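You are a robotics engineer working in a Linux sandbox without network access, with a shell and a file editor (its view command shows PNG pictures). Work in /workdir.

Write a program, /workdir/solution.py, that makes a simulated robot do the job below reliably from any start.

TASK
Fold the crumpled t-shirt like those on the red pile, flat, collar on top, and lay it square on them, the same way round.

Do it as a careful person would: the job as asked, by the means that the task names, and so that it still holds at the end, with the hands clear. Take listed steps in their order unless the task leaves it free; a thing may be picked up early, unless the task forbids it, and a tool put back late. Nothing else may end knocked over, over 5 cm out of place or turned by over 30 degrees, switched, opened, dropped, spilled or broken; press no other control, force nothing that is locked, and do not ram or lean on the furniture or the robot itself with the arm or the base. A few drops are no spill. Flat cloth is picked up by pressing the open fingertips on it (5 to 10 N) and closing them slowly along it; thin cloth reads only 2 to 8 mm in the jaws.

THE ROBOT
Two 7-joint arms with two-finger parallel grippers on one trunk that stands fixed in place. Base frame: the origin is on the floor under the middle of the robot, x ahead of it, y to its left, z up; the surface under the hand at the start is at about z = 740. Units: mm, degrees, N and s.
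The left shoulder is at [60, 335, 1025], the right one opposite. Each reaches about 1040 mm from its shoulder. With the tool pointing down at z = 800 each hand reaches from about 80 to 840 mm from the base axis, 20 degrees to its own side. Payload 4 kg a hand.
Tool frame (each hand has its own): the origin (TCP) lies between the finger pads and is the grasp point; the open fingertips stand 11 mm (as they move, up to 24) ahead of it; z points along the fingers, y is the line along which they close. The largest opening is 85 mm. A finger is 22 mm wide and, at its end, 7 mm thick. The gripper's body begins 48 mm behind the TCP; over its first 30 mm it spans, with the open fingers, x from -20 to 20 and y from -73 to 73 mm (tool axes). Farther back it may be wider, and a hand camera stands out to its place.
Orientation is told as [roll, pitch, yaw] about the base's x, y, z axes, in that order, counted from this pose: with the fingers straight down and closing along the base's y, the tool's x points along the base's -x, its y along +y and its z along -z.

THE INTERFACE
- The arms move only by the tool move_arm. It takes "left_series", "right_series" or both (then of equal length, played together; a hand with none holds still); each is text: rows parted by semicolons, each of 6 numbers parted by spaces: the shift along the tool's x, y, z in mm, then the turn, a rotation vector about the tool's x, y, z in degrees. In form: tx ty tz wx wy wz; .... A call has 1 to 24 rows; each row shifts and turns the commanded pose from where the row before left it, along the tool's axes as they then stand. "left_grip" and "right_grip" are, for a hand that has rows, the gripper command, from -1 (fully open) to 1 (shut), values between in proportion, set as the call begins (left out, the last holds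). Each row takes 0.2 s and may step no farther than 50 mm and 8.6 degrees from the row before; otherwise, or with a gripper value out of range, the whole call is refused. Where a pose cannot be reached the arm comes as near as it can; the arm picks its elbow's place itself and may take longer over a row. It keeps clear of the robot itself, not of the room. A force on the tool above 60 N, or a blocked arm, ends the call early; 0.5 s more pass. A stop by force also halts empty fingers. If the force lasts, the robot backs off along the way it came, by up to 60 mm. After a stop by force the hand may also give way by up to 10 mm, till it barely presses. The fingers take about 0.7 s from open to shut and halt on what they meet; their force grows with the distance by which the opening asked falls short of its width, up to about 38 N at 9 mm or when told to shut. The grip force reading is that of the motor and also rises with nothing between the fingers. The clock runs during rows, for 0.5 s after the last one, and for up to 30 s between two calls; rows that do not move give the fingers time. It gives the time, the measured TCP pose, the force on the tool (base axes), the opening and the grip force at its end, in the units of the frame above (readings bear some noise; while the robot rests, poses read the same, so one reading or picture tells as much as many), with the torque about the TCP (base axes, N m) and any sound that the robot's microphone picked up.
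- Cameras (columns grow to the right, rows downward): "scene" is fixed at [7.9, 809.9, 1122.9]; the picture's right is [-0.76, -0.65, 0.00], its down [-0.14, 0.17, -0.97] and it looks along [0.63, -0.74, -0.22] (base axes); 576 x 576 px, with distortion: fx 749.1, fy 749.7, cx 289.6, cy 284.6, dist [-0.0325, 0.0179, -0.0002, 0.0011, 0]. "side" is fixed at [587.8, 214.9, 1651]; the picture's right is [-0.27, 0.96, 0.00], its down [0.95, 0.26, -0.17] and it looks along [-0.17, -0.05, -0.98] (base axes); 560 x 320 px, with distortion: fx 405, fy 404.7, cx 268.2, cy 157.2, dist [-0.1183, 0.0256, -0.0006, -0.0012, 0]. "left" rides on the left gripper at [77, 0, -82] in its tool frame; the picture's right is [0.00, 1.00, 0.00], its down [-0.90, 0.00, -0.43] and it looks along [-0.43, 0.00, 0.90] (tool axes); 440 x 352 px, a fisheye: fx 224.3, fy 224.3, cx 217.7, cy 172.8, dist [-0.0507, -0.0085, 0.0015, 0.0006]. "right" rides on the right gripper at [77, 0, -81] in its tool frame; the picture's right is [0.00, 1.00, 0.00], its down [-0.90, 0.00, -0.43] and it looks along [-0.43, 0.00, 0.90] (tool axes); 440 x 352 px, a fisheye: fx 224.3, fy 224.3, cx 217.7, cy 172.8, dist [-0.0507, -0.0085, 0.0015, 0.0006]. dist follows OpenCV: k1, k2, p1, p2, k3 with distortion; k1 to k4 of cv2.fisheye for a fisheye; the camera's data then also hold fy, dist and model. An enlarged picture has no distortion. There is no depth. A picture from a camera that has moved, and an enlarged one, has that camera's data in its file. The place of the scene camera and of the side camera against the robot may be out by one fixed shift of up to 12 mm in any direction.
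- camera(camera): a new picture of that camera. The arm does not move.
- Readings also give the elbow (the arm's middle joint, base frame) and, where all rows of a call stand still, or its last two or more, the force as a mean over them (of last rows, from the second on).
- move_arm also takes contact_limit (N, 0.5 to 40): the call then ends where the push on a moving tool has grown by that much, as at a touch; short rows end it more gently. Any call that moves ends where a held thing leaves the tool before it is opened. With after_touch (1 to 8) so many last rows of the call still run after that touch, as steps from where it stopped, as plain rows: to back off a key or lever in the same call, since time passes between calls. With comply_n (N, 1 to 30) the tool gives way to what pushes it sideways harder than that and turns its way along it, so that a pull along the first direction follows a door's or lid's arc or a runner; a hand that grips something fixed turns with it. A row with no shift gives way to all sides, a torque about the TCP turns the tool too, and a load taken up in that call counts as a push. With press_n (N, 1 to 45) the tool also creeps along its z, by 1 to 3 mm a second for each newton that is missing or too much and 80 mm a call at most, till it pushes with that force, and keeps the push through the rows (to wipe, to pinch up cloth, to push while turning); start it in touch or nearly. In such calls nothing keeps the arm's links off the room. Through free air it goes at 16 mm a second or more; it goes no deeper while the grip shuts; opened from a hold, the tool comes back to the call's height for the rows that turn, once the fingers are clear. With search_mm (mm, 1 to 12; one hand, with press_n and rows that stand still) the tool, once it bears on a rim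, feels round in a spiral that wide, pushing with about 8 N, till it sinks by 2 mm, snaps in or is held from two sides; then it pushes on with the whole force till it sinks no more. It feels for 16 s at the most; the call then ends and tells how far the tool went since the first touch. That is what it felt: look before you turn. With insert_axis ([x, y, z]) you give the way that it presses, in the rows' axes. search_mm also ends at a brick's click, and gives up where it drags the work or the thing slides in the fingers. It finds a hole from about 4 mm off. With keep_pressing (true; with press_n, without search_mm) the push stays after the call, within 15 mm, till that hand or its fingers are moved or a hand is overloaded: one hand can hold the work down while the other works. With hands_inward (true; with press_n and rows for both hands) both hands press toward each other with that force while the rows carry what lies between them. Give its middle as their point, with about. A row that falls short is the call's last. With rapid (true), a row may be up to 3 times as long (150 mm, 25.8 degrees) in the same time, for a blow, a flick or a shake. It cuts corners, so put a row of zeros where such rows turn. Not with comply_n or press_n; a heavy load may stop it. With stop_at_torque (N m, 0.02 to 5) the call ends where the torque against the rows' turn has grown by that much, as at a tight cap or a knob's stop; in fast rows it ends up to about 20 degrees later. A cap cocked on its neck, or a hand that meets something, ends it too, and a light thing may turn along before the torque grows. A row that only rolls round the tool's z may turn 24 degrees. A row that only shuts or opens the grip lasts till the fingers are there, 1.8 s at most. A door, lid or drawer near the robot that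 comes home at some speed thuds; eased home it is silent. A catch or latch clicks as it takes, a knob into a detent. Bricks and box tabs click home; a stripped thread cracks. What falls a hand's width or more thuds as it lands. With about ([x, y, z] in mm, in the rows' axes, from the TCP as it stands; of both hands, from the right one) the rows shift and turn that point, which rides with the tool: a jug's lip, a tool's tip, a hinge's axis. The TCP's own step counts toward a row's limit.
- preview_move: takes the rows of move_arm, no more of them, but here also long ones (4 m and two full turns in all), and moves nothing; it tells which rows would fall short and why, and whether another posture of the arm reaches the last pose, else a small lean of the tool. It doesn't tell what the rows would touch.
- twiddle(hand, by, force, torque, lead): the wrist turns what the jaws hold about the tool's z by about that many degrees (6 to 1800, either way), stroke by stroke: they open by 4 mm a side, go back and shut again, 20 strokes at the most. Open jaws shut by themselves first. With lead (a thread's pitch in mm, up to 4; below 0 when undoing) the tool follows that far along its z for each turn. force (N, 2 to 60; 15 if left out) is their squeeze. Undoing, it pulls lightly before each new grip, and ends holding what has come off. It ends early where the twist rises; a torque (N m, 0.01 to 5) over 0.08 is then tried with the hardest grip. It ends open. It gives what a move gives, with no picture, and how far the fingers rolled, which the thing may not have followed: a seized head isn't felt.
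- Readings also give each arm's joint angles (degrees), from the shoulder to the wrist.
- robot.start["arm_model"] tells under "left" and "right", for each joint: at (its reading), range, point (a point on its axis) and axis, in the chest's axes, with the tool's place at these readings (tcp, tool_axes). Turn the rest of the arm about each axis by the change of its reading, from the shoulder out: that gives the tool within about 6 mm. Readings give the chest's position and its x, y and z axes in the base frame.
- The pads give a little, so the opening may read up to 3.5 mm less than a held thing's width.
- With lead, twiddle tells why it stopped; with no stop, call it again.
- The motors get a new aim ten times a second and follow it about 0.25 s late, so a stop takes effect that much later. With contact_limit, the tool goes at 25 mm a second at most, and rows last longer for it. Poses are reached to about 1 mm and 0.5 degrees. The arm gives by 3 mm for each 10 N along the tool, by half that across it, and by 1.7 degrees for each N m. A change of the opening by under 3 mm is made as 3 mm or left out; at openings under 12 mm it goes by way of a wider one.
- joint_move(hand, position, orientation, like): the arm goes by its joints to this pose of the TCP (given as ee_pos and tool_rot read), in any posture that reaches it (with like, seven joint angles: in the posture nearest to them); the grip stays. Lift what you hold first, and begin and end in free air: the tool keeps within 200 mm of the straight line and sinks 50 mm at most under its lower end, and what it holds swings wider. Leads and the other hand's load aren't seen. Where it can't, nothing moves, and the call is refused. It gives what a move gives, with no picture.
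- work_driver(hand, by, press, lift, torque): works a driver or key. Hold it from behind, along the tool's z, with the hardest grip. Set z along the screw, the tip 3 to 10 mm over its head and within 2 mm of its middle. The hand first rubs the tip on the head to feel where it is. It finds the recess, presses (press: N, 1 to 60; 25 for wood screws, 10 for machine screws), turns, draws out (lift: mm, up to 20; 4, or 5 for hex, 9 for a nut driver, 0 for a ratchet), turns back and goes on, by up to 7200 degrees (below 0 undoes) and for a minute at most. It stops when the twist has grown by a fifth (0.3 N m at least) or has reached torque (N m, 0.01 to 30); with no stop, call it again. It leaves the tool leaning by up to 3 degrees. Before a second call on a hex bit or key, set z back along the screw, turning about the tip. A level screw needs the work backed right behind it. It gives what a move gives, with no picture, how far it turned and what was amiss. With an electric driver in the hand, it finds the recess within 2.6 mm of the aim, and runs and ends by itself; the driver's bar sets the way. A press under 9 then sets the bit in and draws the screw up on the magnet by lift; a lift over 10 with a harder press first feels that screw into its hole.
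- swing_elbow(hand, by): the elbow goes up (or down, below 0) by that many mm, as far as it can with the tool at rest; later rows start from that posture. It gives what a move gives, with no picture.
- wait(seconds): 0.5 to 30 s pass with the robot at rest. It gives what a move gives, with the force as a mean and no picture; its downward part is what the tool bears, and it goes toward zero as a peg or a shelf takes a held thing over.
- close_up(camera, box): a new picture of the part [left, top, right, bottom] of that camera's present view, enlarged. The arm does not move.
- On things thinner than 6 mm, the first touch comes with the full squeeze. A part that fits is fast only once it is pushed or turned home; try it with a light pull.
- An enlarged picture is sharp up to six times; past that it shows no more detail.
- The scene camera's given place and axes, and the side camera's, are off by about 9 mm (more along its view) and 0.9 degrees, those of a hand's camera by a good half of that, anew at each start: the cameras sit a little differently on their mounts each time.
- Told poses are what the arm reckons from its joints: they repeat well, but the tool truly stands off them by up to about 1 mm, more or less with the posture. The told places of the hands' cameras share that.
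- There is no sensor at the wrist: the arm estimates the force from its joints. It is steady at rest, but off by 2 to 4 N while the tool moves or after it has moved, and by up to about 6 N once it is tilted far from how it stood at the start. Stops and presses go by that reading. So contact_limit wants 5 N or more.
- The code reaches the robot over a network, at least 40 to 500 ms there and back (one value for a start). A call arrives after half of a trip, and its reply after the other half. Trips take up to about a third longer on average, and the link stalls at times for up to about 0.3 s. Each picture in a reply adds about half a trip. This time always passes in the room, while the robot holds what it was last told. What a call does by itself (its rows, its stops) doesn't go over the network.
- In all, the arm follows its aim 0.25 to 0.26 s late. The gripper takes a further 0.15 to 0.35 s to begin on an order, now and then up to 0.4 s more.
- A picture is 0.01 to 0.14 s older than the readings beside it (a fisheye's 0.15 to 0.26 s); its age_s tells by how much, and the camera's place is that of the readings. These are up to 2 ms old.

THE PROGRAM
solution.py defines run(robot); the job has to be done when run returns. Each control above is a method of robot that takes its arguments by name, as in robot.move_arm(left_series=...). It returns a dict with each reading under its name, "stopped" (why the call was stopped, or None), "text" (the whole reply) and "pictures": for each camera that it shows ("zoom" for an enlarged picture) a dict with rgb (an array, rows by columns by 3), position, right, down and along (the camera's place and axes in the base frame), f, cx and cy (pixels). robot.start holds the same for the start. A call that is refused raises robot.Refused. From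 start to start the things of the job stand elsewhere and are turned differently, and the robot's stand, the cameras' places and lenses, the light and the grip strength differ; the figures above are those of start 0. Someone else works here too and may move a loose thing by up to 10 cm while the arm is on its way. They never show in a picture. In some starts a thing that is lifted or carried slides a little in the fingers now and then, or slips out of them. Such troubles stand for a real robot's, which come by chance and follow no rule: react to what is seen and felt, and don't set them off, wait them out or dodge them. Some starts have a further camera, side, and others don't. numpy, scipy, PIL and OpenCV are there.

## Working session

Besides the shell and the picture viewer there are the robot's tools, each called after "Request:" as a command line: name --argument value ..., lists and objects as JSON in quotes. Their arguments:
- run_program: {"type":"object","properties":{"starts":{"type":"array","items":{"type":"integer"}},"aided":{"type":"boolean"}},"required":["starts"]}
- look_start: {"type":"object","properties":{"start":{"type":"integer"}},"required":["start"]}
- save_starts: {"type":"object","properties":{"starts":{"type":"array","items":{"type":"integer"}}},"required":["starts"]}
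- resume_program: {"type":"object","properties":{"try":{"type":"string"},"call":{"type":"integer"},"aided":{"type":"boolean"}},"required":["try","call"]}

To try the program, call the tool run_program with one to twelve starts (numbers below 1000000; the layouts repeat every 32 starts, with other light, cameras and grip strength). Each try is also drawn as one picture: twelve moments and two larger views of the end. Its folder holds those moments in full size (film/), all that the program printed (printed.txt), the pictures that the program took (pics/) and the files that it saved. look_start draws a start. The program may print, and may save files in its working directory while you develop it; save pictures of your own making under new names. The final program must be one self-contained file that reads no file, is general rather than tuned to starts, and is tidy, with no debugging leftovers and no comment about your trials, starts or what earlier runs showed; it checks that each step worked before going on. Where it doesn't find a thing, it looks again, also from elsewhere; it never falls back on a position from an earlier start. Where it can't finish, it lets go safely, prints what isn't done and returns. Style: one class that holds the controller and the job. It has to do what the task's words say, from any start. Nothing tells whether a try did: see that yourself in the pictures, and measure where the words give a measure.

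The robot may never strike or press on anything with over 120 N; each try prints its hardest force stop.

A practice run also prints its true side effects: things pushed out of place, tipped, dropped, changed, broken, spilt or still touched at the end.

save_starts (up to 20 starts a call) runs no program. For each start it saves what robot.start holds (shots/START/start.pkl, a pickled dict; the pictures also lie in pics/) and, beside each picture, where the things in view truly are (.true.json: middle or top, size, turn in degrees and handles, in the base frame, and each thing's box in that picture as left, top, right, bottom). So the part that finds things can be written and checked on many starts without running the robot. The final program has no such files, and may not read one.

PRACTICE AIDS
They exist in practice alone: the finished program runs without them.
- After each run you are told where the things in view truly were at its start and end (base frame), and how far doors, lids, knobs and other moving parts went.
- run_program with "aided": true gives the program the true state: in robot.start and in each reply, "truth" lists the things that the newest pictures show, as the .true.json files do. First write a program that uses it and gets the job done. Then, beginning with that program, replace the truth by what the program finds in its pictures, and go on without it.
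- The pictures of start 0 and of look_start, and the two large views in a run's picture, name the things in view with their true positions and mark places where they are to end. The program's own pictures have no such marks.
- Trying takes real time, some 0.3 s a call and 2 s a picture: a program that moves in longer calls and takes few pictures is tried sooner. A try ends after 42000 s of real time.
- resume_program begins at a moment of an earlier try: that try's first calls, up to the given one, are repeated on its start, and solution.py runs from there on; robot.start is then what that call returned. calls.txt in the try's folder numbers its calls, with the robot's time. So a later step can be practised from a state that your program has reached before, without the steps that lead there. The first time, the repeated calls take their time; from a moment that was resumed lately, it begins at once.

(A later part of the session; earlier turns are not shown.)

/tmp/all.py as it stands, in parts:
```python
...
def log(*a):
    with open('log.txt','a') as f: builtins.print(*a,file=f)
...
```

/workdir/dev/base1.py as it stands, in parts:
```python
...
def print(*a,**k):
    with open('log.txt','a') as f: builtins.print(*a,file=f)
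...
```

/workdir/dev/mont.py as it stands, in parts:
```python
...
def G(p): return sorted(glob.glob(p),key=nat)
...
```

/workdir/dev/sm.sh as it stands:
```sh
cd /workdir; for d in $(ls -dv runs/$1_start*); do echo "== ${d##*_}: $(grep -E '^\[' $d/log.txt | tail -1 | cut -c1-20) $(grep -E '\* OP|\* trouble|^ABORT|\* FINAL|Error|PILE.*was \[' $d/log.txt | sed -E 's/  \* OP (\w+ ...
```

View /workdir/runs/024_start16/lab.png

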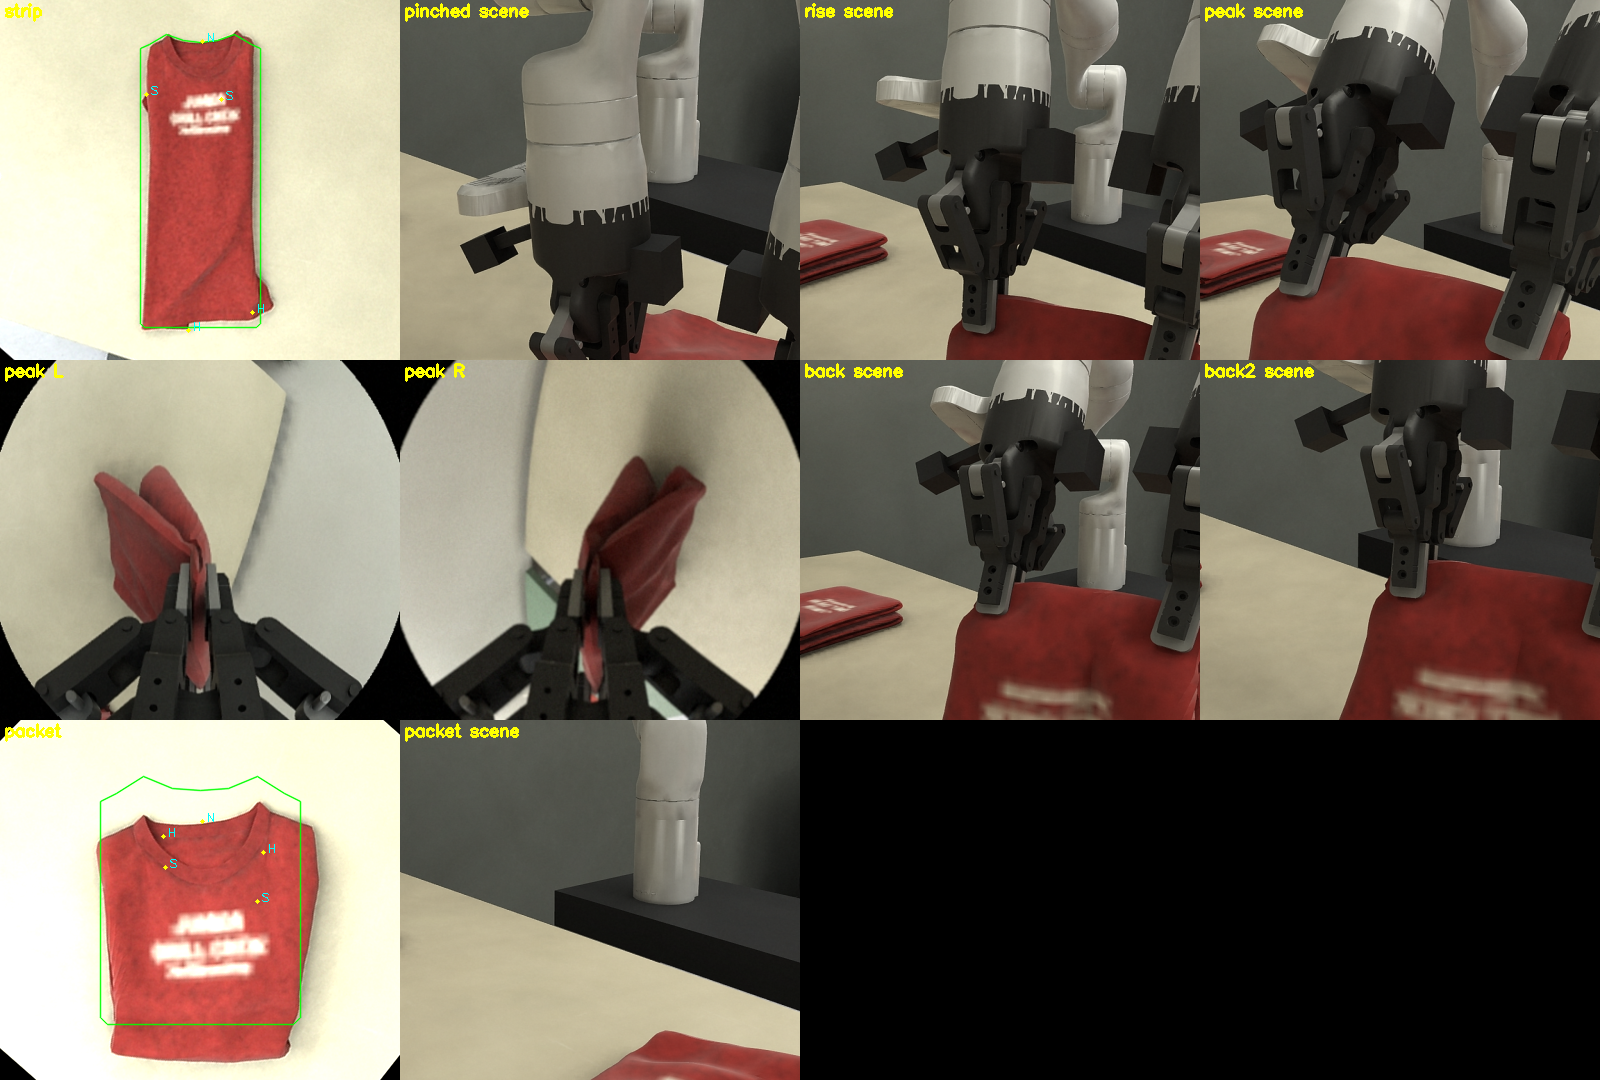

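View /workdir/runs/025_start16/lab.png

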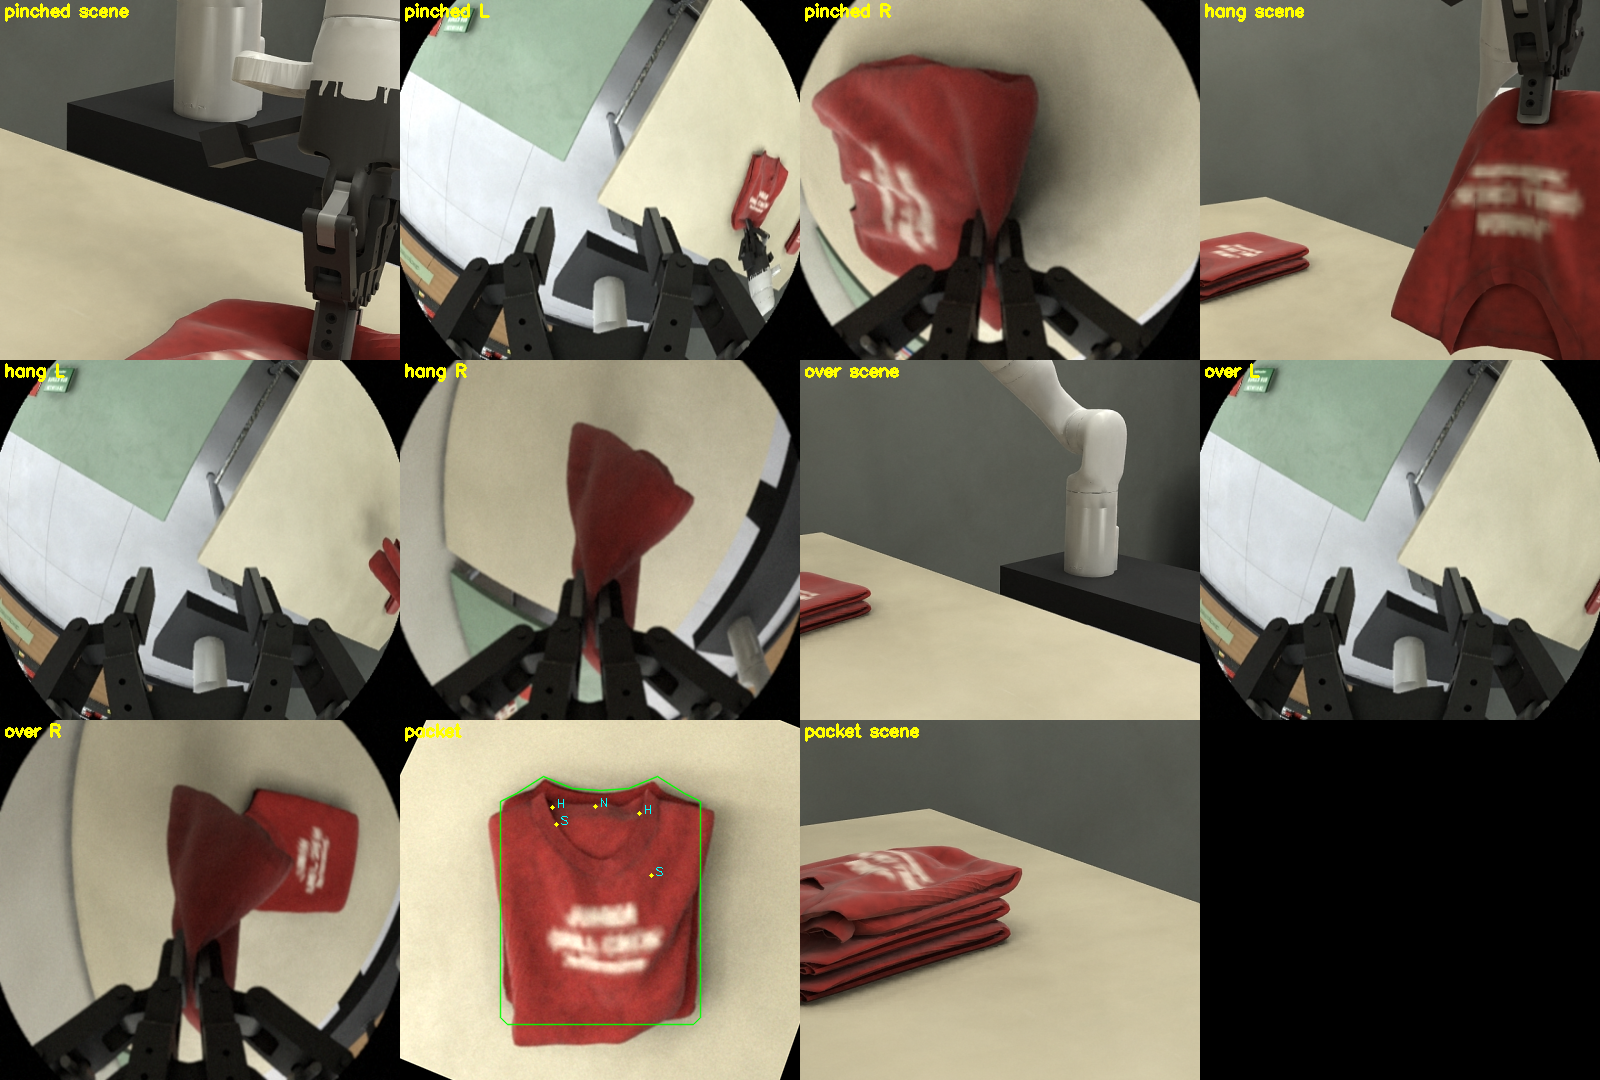

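```bash
cd /workdir; sh dev/sm.sh 020; sh dev/sm.sh 019; grep -E "SNAP|TOP" runs/024*/log.txt runs/025*/log.txt
```

```text
== start12: [ 2170] #173 t=410.0 strip sp sp sp hem sh tuck [!the left hand fell short] tuck [!the left hand fell short] tuck [!the left hand fell short] tuck [!the left hand fell short] tuck [!the left hand fell short] tuck [!the left hand fell short] 
== start13: [ 9924] #524 t=1300. strip sp sp sp hem sh hem sh [!the arm stopped in row 1 (right hand): the held thing left the tool; t] sp sp sp strip sp sp [!the arm stopped in row 3 (left hand): the held thing left the tool; th] sp sp hem turn hem sp hem sp turn hem sp hem sp hem tuck [!a side didn't fold under neatly] strip sp sp ABORT time 
== start14: [ 9974] #553 t=1394. strip [!the arm stopped in row 4 (left hand): the held thing left the tool; th] sp sp sp hem [!the arms would fall short] sp sp hem sh hem sh hem sh tuck tuck [!the arms would fall short] strip [!the left hand fell short] strip [!the left hand fell short] strip sp [!the left hand fell short] sp sp [!the left hand fell short] sp [!the left hand fell short] sp [!the left hand fell short] strip sp sp sp sp strip sp sp hem [!the arm stopped in row 1 (right hand): the held thing left the tool; t] sp sp turn sp [!the left hand fell short] sp ABORT time 
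== start15: [ 8267] #430 t=1216. strip [!the arm stopped in row 4 (left hand): the held thing left the tool; th] strip [!the left hand fell short] strip sp sp hem sh tuck tuck half [!a pinch missed the cloth] strip sp sp sp hem sh tuck [!the arm stopped in row 17 (left hand): the arm was blocked (arm near t] sp sp sp hem sh tuck tuck half FINAL ABORT done 
== start16: [ 7918] #425 t=1120. strip sp sp sp hem sh tuck tuck half FINAL take_back sp hem tuck tuck half {PILE} FINAL take_back sp {PILE} hem sh hem tuck tuck half {PILE} FINAL ABORT done 
== start17: [ 9985] #522 t=1410. strip sp sp sp sp hem turn hem sp strip sp sp hem sp hem turn sp hem sp strip sp sp sp sp hem sh hem sh hem sh hem sh ABORT time 
== start18: [ 9895] #556 t=1366. strip sp sp sp hem sh tuck tuck half [!the arms would fall short] strip sp hem sp hem sp sp sp hem turn tuck tuck half FINAL take_back sp sp hem turn hem tuck tuck half [!the arms would fall short] strip sp sp sp ABORT time 
== start19: [ 9992] #551 t=1384. strip sp sp hem [!the arm stopped in row 1 (right hand): the held thing left the tool; t] sp sp [!the arm stopped in row 4 (left hand): the held thing left the tool; th] sp sp sp hem turn sp hem sh hem sh tuck tuck half FINAL take_back sp sp sp hem sh hem sh tuck tuck [!a side didn't fold under neatly] strip sp sp sp ABORT time 
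== start20: [ 8985] #1087 t=2204 strip sp sp sp hem turn sp strip sp sp hem sh tuck tuck [!the print isn't on top after a tuck] strip sp sp hem sh tuck tuck half FINAL take_back sp sp [!the arm stopped in row 2 (right hand): the held thing left the tool; t] take_back [!a pinch missed the cloth] take_back [!a pinch missed the cloth] take_back [!a pinch missed the cloth] take_back [!a pinch missed the cloth] take_back [!a pinch missed the cloth] [!the shirt couldn't be laid flat] take_back [!a pinch missed the cloth] take_back [!a pinch missed the cloth] take_back [!a pinch missed the cloth] take_back [!a pinch missed the cloth] take_back [!a pinch missed the cloth] take_back [!a pinch missed the cloth] [!the shirt couldn't be laid flat] take_back [!a pinch missed the cloth] take_back [!a pinch missed the cloth] take_back [!a pinch missed the cloth] take_back [!a pinch missed the cloth] take_back [!a pinch missed the cloth] take_back [!a pinch missed the cloth] [!the shirt couldn't be laid flat] take_back [!a pinch missed the cloth] take_back [!a pinch missed the cloth] take_back [!a pinch missed the cloth] take_back [!a pinch missed the cloth] take_back [!a pinch missed the cloth] take_back [!a pinch missed the cloth] [!the shirt couldn't be laid flat] 
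== start21: [ 9966] #606 t=1359. strip sp sp sp sp hem turn hem sh tuck tuck half FINAL take_back sp sp sp hem sh tuck tuck half FINAL take_back sp sp sp hem sh hem tuck [!the arms would fall short] strip sp sp hem turn [!the arms would fall short] turn hem ABORT time 
== start22: [ 7604] #421 t=963.4 strip [!the arm stopped in row 4 (left hand): the held thing left the tool; th] strip sp sp sp strip sp sp hem sh tuck tuck half {PILE} FINAL {PILE} take_back sp sp sp sp hem turn hem tuck tuck half {PILE} FINAL ABORT done 
== start23: [ 9950] #558 t=1368. strip sp sp sp hem sh [!the arm stopped in row 1 (left hand): the held thing left the tool; th] sp sp hem turn hem sp hem sh hem tuck tuck half {PILE} FINAL {PILE} take_back sp sp sp hem sh [!the arm stopped in row 1 (right hand): the held thing left the tool; t] sp sp hem turn hem sh tuck tuck half [!the arms would fall short] strip ABORT time 
== start0: [ 3898] #167 t=456.6 ABORT None 
== start1: [ 3880] #192 t=440.8 ABORT None 
== start2: [ 3886] #168 t=473.2 ABORT None 
== start3: [ 3900] #162 t=376.7 ABORT None 
== start4: [ 3864] #170 t=431.7 ABORT None 
== start5: [ 3508] #154 t=343.9 
== start6: [ 3897] #186 t=469.8 ABORT None 
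== start7: [ 3689] #167 t=376.0 
== start8: [ 3896] #174 t=392.1 ABORT None 
== start9: [ 3882] #160 t=417.0 ABORT None 
== start10: [ 3886] #163 t=420.2 [!the arm stopped in row 1 (right hand): the held thing left the tool; t] ABORT None 
== start11: [ 3884] #171 t=379.5 [!the arm stopped in row 3 (right hand): the held thing left the tool; t] ABORT None 
runs/024_start16/log.txt:  * TOP strip H[18, 439, 3] H[-78, 413, 1] S[80, 89, 1] S[-31, 97, 7] N[-3, 11, 2] top 29.0
runs/024_start16/log.txt:  * SNAP pinched H[22, 407, 2] H[-76, 388, 1] S[81, 119, 2] S[-31, 127, 6] N[-1, 41, 2] top 37.0 w 8.1 7.6
runs/024_start16/log.txt:  * SNAP rise H[19, 209, 2] H[-76, 195, 1] S[57, 130, 3] S[-39, 104, 31] N[1, 25, 2] top 167.0 w 7.1 7.1
runs/024_start16/log.txt:  * SNAP peak H[27, 41, 10] H[-62, 31, 25] S[32, 25, 47] S[-41, 15, 93] N[2, -5, 20] top 228.0 w 7.1 7.1
runs/024_start16/log.txt:  * SNAP back H[36, 137, 6] H[-58, 127, 19] S[31, 124, 41] S[-40, 111, 85] N[6, 93, 15] top 224.0 w 7.1 7.1
runs/024_start16/log.txt:  * SNAP back2 H[24, 160, 2] H[-54, 172, 3] S[26, 186, 10] S[-43, 198, 41] N[3, 136, 2] top 181.0 w 7.1 7.1
runs/024_start16/log.txt:  * TOP packet H[33, 53, 2] H[-56, 67, 3] S[31, 81, 9] S[-51, 111, 16] N[-2, 40, 2] top 41.0
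runs/024_start16/log.txt:  * SNAP packet H[33, 163, 2] H[-56, 177, 3] S[31, 191, 9] S[-51, 221, 16] N[-2, 150, 2] top 41.0 w 85.1 85.1
runs/025_start16/log.txt:  * SNAP pinched H[33, 166, 2] H[-56, 179, 4] S[31, 195, 9] S[-49, 229, 16] N[-2, 158, 2] top 42.0 w 55.2 4.8
runs/025_start16/log.txt:  * SNAP hang H[24, -7, 102] H[-32, 0, 104] S[39, -18, 132] S[-46, -13, 174] N[2, -28, 111] top 326.0 w 55.2 4.8
runs/025_start16/log.txt:  * SNAP over H[25, -46, 53] H[-31, -35, 54] S[36, -52, 79] S[-47, -45, 126] N[0, -62, 61] top 277.0 w 55.2 4.8
runs/025_start16/log.txt:  * TOP packet H[43, 27, 50] H[-34, 32, 44] S[39, 43, 66] S[-45, 88, 64] N[4, 27, 53] top 82.0
runs/025_start16/log.txt:  * SNAP packet H[43, 27, 50] H[-34, 32, 44] S[39, 43, 66] S[-45, 88, 64] N[4, 27, 53] top 82.0 w 85.1 84.9
```

```bash
cd /workdir; cat dev/af.py dev/mont.py dev/lib.py dev/st.py; python3 dev/af.py 'runs/020_*' hem; cp dev/v.png dev/v1.png; python3 dev/af.py 'runs/020_*' shoulders
```

```text
# results of one kind of op, in the fitted frame
from tk import *
T=[];L=[]
for d in G(sys.argv[1]):
    op=None; got=None
    for l in open(d+'/log.txt'):
        if '* OP' in l:
            op=l.split()[2]; lay=np.array(re.search(r'\[([^]]*)\]',l).group(1).split(),float)
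            if got: L[-1]+=' >'+op[:4]; got=None
        elif '* trouble' in l: op=None
        elif '* SEE' in l and op==sys.argv[2]:
            n=int(l.split()[2]); s=pickle.load(open(f'{d}/s{n:02d}.pkl','rb'))
            fr=np.r_[place(lay,(0,428)),lay[2]+180] if op=='hem' else np.r_[place(lay,(0,-70)),lay[2]] if op=='shoulders' else lay
            T.append(sview(s,fr,None,2.7,200,200)); L.append(f'{d[14:]}/{n}'); got=1; op=None
a=int(sys.argv[3]) if len(sys.argv)>3 else 0
print(len(T)); mont(T[a:a+45],9,labels=L[a:a+45],scale=1)
import sys,glob,cv2,numpy as np,re
def mont(files,cols,out='dev/v.png',crop=None,scale=1,labels=None):
    T=[]
    for i,f in enumerate(files):
        im=cv2.imread(f) if isinstance(f,str) else f
        if crop: im=im[crop[0]:crop[1],crop[2]:crop[3]]
        if scale!=1: im=cv2.resize(im,None,fx=scale,fy=scale,interpolation=cv2.INTER_AREA if scale<1 else cv2.INTER_CUBIC)
        im=np.ascontiguousarray(im)
        lab=labels[i] if labels else (re.sub(r'runs/|start|pics/|\.png|\.jpg','',f) if isinstance(f,str) else '')
        cv2.putText(im,lab,(3,13),0,0.45,(0,0,0),3); cv2.putText(im,lab,(3,13),0,0.45,(0,255,255),1); T.append(im)
    h=max(t.shape[0] for t in T); w=max(t.shape[1] for t in T)
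    T=[np.pad(t,((0,h-t.shape[0]),(0,w-t.shape[1]),(0,0))) for t in T]
    while len(T)%cols: T.append(T[0]*0)
    cv2.imwrite(out,np.vstack([np.hstack(T[i:i+cols]) for i in range(0,len(T),cols)]))
def nat(s): return [int(x) if x.isdigit() else x for x in re.split(r'(\d+)',s)]
def G(p): return sorted(glob.glob(p),key=nat)
if __name__=='__main__':
    a=sys.argv
    mont(G(a[1]),int(a[2]),scale=float(a[3]) if len(a)>3 else 1,crop=[int(v) for v in a[4].split(',')] if len(a)>4 else None)
import sys,glob,json,pickle,time
sys.path.insert(0,'/workdir/dev')
from mont import mont,G
open('/tmp/all.py','w').write(''.join(open(f).read() for f in sorted(glob.glob('/workdir/dev/src/*.py')))); exec(compile(open('/tmp/all.py').read(),'/tmp/all.py','exec'))
def pic(f):
    p=json.load(open(f[:-4]+'.json')); p['rgb']=cv2.imread(f)[:,:,::-1].copy(); return p
def crop(v,c,h=160):
    c=to_cells(c).astype(int)+300
    return np.ascontiguousarray(np.pad(v,((300,300),(300,300),(0,0)))[c[0]-h:c[0]+h,c[1]-h:c[1]+h])
def draw(v,pts,col=(0,255,0),closed=True):
    cv2.polylines(v,[np.round(to_cells(pts)[:,::-1]*8).astype(np.int32)],closed,col,1,cv2.LINE_AA,3)
def dot(v,p,col=(0,255,0),r=3): cv2.circle(v,tuple(int(x) for x in to_cells(p)[::-1]),r,col,-1)
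from zs import *
class Rob: start={}; Refused=KeyError
def load(d,n):
    s=pickle.load(open(f'{d}/s{n:02d}.pkl','rb')); b=ShirtFolder(Rob); p=s.pop('pic'); vars(b).update(s); return b,p
def states(pat):
    for d in G(pat):
        T=steps(d)
        for n in range(1,len(T)+1):
            b,p=load(d,n); shirt,white=b.loose_cloth(p); yield d,n,b,p,shirt,white,T[n-1]
59
26
```

View /workdir/dev/v1.png

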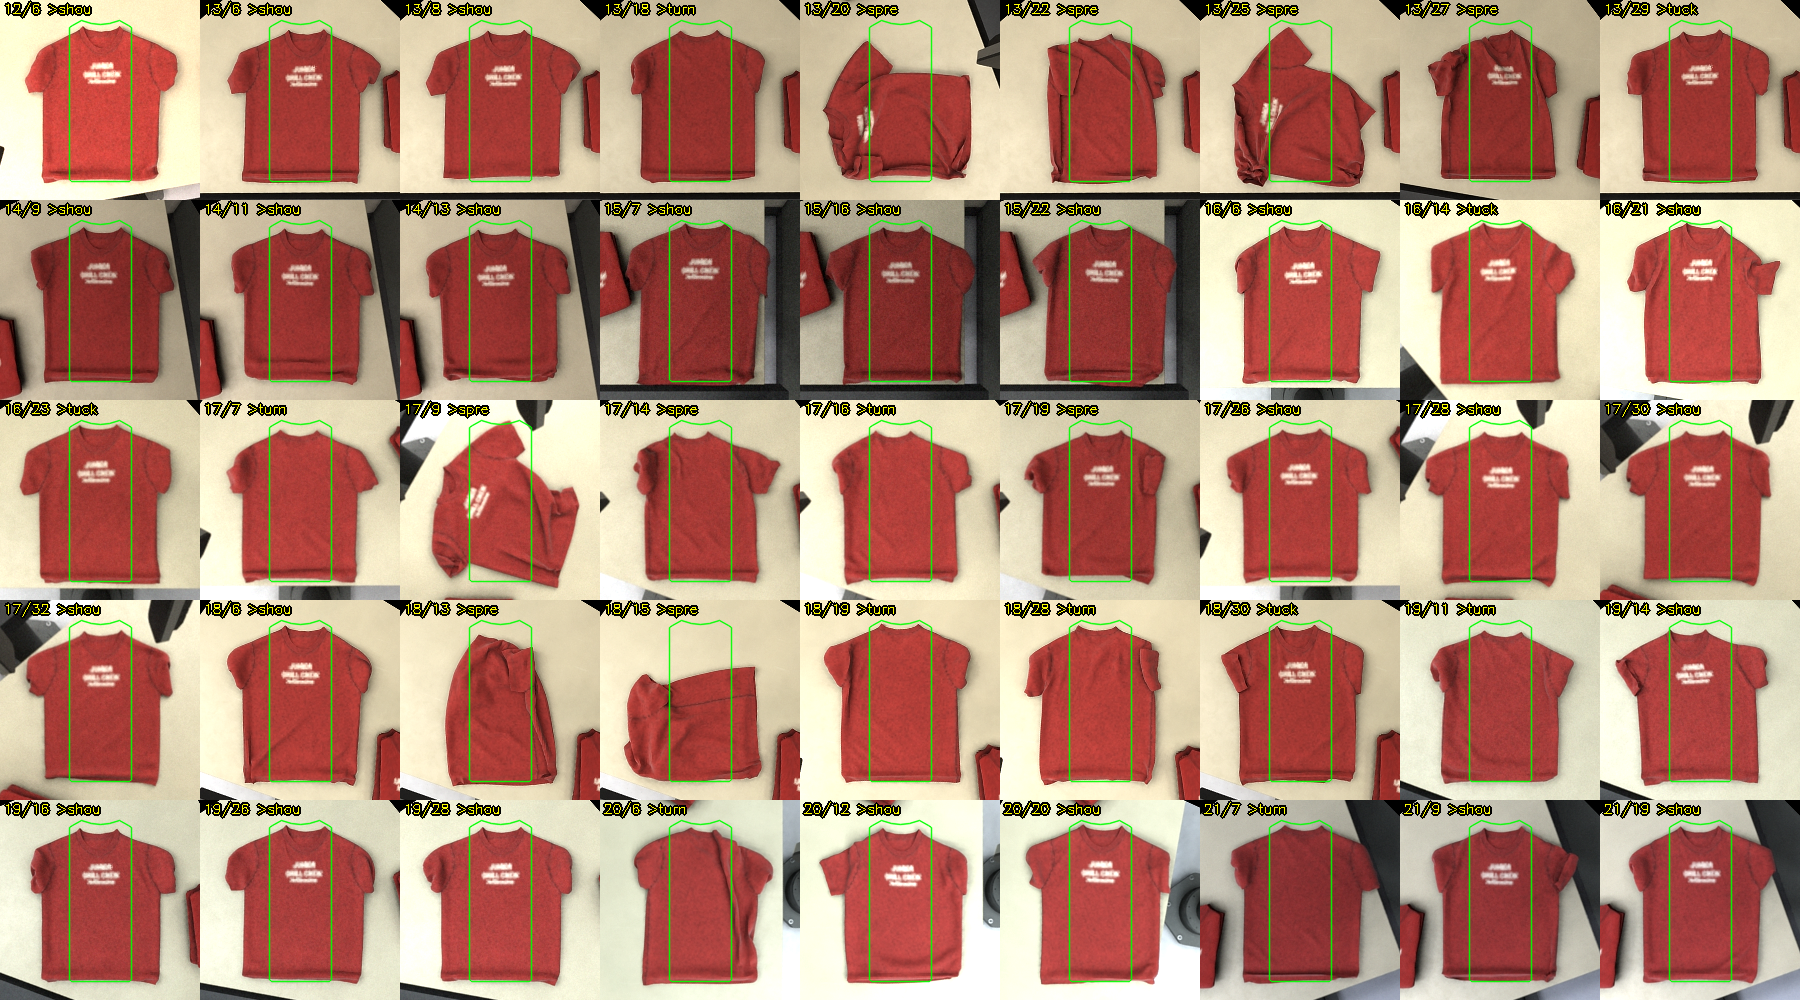

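View /workdir/dev/v.png

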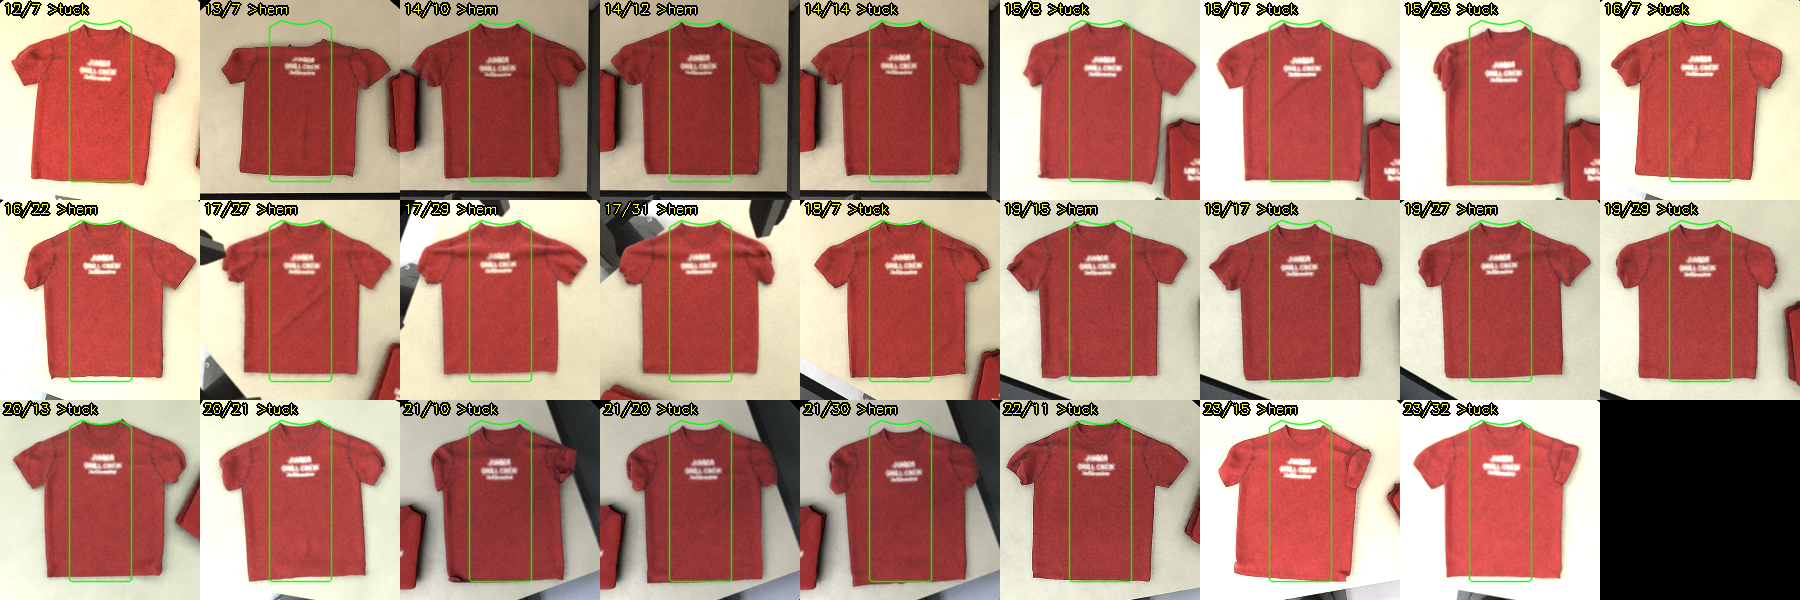

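```bash
cd /workdir; cat dev/sl.py; python3 dev/sl.py 'runs/020_*' 2>&1 | tail -70 | cut -c1-150
```

```text
from tk import *
for d in G(sys.argv[1]):
    op=None; out=[]
    Ls=open(d+'/log.txt').read().split('\n')
    for i,l in enumerate(Ls):
        if '* OP' in l: op=l.split()[2]; k=0
        elif 'pinch>grip' in l and op in('hem','shoulders','spread','turn_over'):
            P=poses(l); k=0
            if len(P)==2: a0=length(P['L'][0][:2]-P['R'][0][:2]); w0=(P['L'][1],P['R'][1])
        elif re.search(r'(lay_flat|spread|turn_over)>hang_and_lay \d',l):
            k+=1; P=poses(l)
            if len(P)<2: continue
            a=length(P['L'][0][:2]-P['R'][0][:2]); F=[np.array(eval(f)) for f in re.findall(r'F(\[[^]]*\])',l)]; u=(P['L'][0][:2]-P['R'][0][:2])/a; ten=(F[1][:2]-F[0][:2])@u/2
            if k==1: a1=a
            if k==2 or 'left the tool' in l: out.append(f"{op[:3]} {a0:.0f}>{a1:.0f}>{a:.0f} T{ten:.0f}"+(' touch' if 'stopped' in l and 'left the' not in l else '')+(f' SLIP{k} w{w0}' if 'left the tool' in l else ''))
    print(d[9:],' | '.join(o for o in out if not o.startswith('spr') or 'SLIP' in o))
start12 hem 285>267>309 T2 | sho 310>294>332 T4 touch
start13 hem 269>256>305 T4 | sho 301>286>335 T3 touch | hem 282>270>306 T3 | sho 304>288>350 T0 SLIP2 w(5.1, 4.5) | spr 344>331>331 T-0 SLIP1 w(4.8, 2
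start14 hem 262>249>302 T4 | sho 296>284>336 T4 touch | hem 271>260>292 T3 touch | sho 312>298>346 T4 touch | hem 273>262>295 T2 touch | sho 316>306>3
start15 hem 248>232>236 T2 | sho 301>291>344 T5 touch | hem 288>272>274 T1 | sho 290>278>332 T5 touch | hem 273>260>257 T-1 | sho 282>270>303 T2 touch
start16 hem 273>260>308 T3 | sho 295>281>335 T4 touch | hem 275>260>307 T1 | hem 247>235>306 T4 | sho 280>269>346 T5 | hem 275>261>307 T3
start17 hem 276>262>306 T3 | tur 278>268>287 T1 | hem 288>271>310 T0 | hem 271>257>300 T4 | hem 264>253>300 T4 | tur 304>289>312 T2 | hem 272>262>307 
start18 hem 277>261>307 T6 | sho 303>290>339 T3 touch | hem 246>233>292 T6 touch | hem 303>287>310 T4 | hem 276>264>308 T5 | tur 320>306>329 T4 | hem 
start19 hem 250>238>310 T1 SLIP2 w(4.3, 5.0) | spr 266>258>258 T1 SLIP1 w(7.6, 4.0) | hem 270>252>307 T3 | tur 293>279>305 T2 | hem 280>269>309 T3 | s
start20 hem 258>245>293 T2 touch | tur 290>278>302 T1 | hem 259>245>296 T4 touch | sho 282>269>345 T4 | hem 282>269>308 T3 | sho 309>296>345 T5 | spr 
start21 hem 271>256>308 T2 | tur 324>307>324 T1 | hem 257>244>303 T3 | sho 295>286>313 T2 touch | hem 276>264>307 T3 | sho 302>290>329 T4 touch | hem 
start22 hem 290>276>310 T1 | sho 295>279>328 T1 touch | hem 283>271>310 T1 | tur 290>276>299 T2 | hem 235>228>281 T2 touch
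start23 hem 275>261>305 T4 | sho 301>290>351 T1 SLIP2 w(4.4, 4.4) | hem 276>256>305 T4 | tur 290>273>300 T2 | hem 249>237>294 T3 touch | hem 269>254>2
```

```bash
cd /workdir; cat > dev/t.py <<'E'
import re,glob,numpy as np
from mont import G
for d in G('runs/020_*'):
    op=None; last=None; pend=None; out=[]; W=[]
    for l in open(d+'/log.txt'):
        if '* SEE' in l:
            pr=int(l.split()[-1])
            if pend is not None: out.append(f'{pend}>{pr}'); pend=None
            last=pr
        elif '* OP' in l:
            op=l.split()[2]
            if op=='hem': pend=last
        elif '* trouble' in l: pend=None
        elif 'pinch>grip' in l and op in('tuck','half'): W.append(op[0]+'/'.join(re.findall(r' w([\d.]+)',l)))
    print(d[14:],*out); print('     ',*W)
E
python3 dev/t.py; grep -E "pinch>travel|park>travel" runs/020_start12/log.txt | sed -E 's/ F\[[^]]*\] w[0-9.]*//g' | cut -c1-200 | head -24
```

```text
12 0>3568
     
13 0>3516 3108>3468 0>0 3452>2320 0>0 2960>2732 3224>2968 3188>3344
      t2.7/3.9
14 0>3516 3488>3588 3512>3592
      t2.7/3.1
15 780>3972 0>4044 0>4068
      t3.9/3.9 t3.9/3.6 h0.0/2.1 h0.0 h35.9/36.4 t2.3/3.6 t3.9/2.9 t3.6/4.7 h3.9/4.4
16 0>4152 3448>3932 3636>3844 3692>4240
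      t2.3/2.3 t3.7/3.2 h6.4/6.4 t3.9/3.2 t3.9/3.7 h6.4/4.8 t2.8/3.9 t2.8/3.2 h6.4/5.5
17 0>0 2448>3836 0>0 0>0 3476>3792 0>3980 3908>4048 3780>4028 3936>4056
     
18 0>3860 0>0 0>0 0>0 0>0 3784>3724
      t2.7/2.1 t4.5/2.7 t3.3/3.3 t3.3/2.7 h6.0/3.3 t3.3/3.6 t3.9/3.6
19 0>0 3604>3960 4056>4144 0>4164 3904>4200
      t4.3/5.0 t3.6/5.0 h3.6/2.3 t4.0/4.0 t3.3/3.6
20 0>0 344>4212 0>4544
      t4.4/3.2 t4.0/4.0 t3.6/3.6 t3.6/3.6 h6.8/6.4
21 0>0 4124>4200 0>4152 0>4120 4044>4092 0>0
      t3.2/4.1 t2.7/3.5 h5.1/5.1 t4.1/4.1 t4.1/3.5 h3.5/6.5
22 0>4096 0>0 3852>3908
      t3.1/4.0 t4.0/3.6 h7.1/7.1 t2.7/4.0 t4.0/4.0 h3.6/4.8
23 0>3956 0>0 3068>3248 3724>3840 3764>3868 0>3940 0>0 3436>3492
      t3.6/4.0 t3.6/3.1 h4.4/4.0 t4.4/3.1 t4.4/4.0
[   41] #33 t=48.7 pinch>park>travel 6r  L[430,621,1021,30,0,0] q[118,-25,146,79,14,80,-1] R[432,-619,1020,-30,0,0] q[-4,30,58,80,-25,84,30]
[   48] #35 t=59.5 pinch>pinch>travel 6r  L[527,17,833,45,2,0] q[34,44,-1,77,3,58,-82] R[430,-620,1020,-30,0,0] q[-4,29,58,80,-25,84,30]
[  401] #48 t=92.9 pinch>park>travel 6r  L[430,619,1021,30,0,0] q[-24,23,22,79,-8,80,15] R[431,-620,1020,-30,0,0] q[-4,29,58,80,-25,84,30]
[  403] #49 t=95.9 pinch>pinch>travel 6r  L[439,313,831,-90,0,0] q[-6,26,-11,115,7,40,81] R[468,-78,830,75,0,0] q[46,36,22,97,-17,51,58]
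[  765] #63 t=125.0 pinch>park>travel 6r  L[432,618,1020,30,0,0] q[-13,25,40,79,-16,82,22] R[430,-620,1019,-30,0,0] q[-3,30,60,80,-26,84,31]
[  766] #64 t=127.8 pinch>pinch>travel 6r  L[682,237,829,-60,0,0] q[13,53,11,59,-9,68,57] R[516,-136,831,-15,0,0] q[51,44,48,93,-36,60,-7]
[ 1021] #78 t=159.7 pinch>park>travel 6r  L[427,621,1020,30,0,0] q[-10,26,46,80,-19,82,25] R[430,-620,1020,-30,0,0] q[-3,30,59,80,-26,84,31]
[ 1022] #79 t=162.3 pinch>pinch>travel 6r  L[492,161,829,0,0,0] q[40,35,28,100,-20,50,-3] R[676,-196,830,-15,0,0] q[31,59,47,59,-39,76,-6]
[ 1417] #93 t=206.8 pinch>park>travel 6r  L[430,619,1021,30,0,0] q[-5,28,53,80,-22,83,28] R[430,-620,1020,-30,0,0] q[-6,28,53,80,-22,83,28]
[ 1419] #94 t=209.7 pinch>pinch>travel 6r  L[361,95,832,-75,4,0] q[47,24,15,118,-14,37,53] R[441,-178,830,-75,-3,0] q[56,37,56,111,-42,54,-54]
[ 1744] #108 t=246.8 pinch>park>travel 6r  L[432,620,1017,30,0,0] q[-8,27,49,80,-21,82,27] R[429,-620,1020,-30,0,0] q[-4,29,57,80,-24,84,30]
[ 1745] #109 t=249.5 pinch>pinch>travel 6r  L[643,195,831,-99,0,0] q[18,49,10,67,-8,65,92] R[607,-113,832,-39,0,0] q[45,54,50,72,-41,72,-34]
[ 2069] #123 t=286.2 pinch>park>travel 6r  L[433,618,1019,30,0,0] q[-6,28,53,79,-22,83,28] R[430,-621,1021,-30,0,0] q[-4,29,56,80,-24,84,30]
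[ 2072] #124 t=291.1 pinch>pinch>travel 6r  L[311,-12,836,7,-1,0] q[50,30,-4,106,2,46,-62] R[681,9,830,6,0,0] q[35,69,36,26,-33,89,-15]
[ 2077] #128 t=299.2 let_go>park>travel 6r  L[433,619,1019,30,0,0] q[-20,24,27,79,-11,80,17] R[431,-620,1019,-30,0,0] q[-4,29,56,80,-24,84,30]
[ 2089] #132 t=309.8 pinch>park>travel 6r  L[433,617,1020,30,0,0] q[-21,24,26,79,-10,80,17] R[428,-621,1020,-30,0,0] q[-5,29,56,80,-24,84,30]
[ 2092] #133 t=313.6 pinch>pinch>travel 6r  L[312,-12,832,7,-1,0] q[52,30,-2,106,0,45,-60] R[681,7,827,6,0,0] q[35,70,37,26,-34,89,-14]
[ 2097] #137 t=321.7 let_go>park>travel 6r  L[432,619,1019,30,0,0] q[-19,24,30,79,-12,80,19] R[430,-619,1018,-30,0,0] q[-5,28,54,80,-23,83,29]
[ 2107] #141 t=331.9 pinch>park>travel 6r  L[434,617,1020,30,0,0] q[-18,24,31,79,-13,80,19] R[430,-620,1020,-30,0,0] q[-5,29,55,80,-23,84,29]
[ 2109] #142 t=335.0 pinch>pinch>travel 6r  L[315,-1,837,7,-1,0] q[53,29,3,106,-3,46,-56] R[680,8,830,6,1,0] q[36,69,36,27,-33,88,-14]
[ 2114] #146 t=343.2 let_go>park>travel 6r  L[428,619,1018,30,0,0] q[-17,24,34,80,-14,80,20] R[429,-620,1020,-30,0,0] q[-5,28,55,80,-23,84,29]
[ 2125] #150 t=353.5 pinch>park>travel 6r  L[430,618,1019,30,0,0] q[-15,24,36,80,-14,80,21] R[430,-621,1020,-30,0,0] q[-5,29,55,80,-23,84,29]
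[ 2127] #151 t=357.2 pinch>pinch>travel 6r  L[315,1,840,7,-1,0] q[56,28,7,107,-6,46,-53] R[679,10,830,6,1,0] q[36,69,36,27,-33,88,-14]
[ 2132] #155 t=365.6 let_go>park>travel 6r  L[431,619,1022,30,0,0] q[-14,25,38,79,-15,81,22] R[433,-620,1020,-30,0,0] q[-5,29,54,79,-23,83,28]
```

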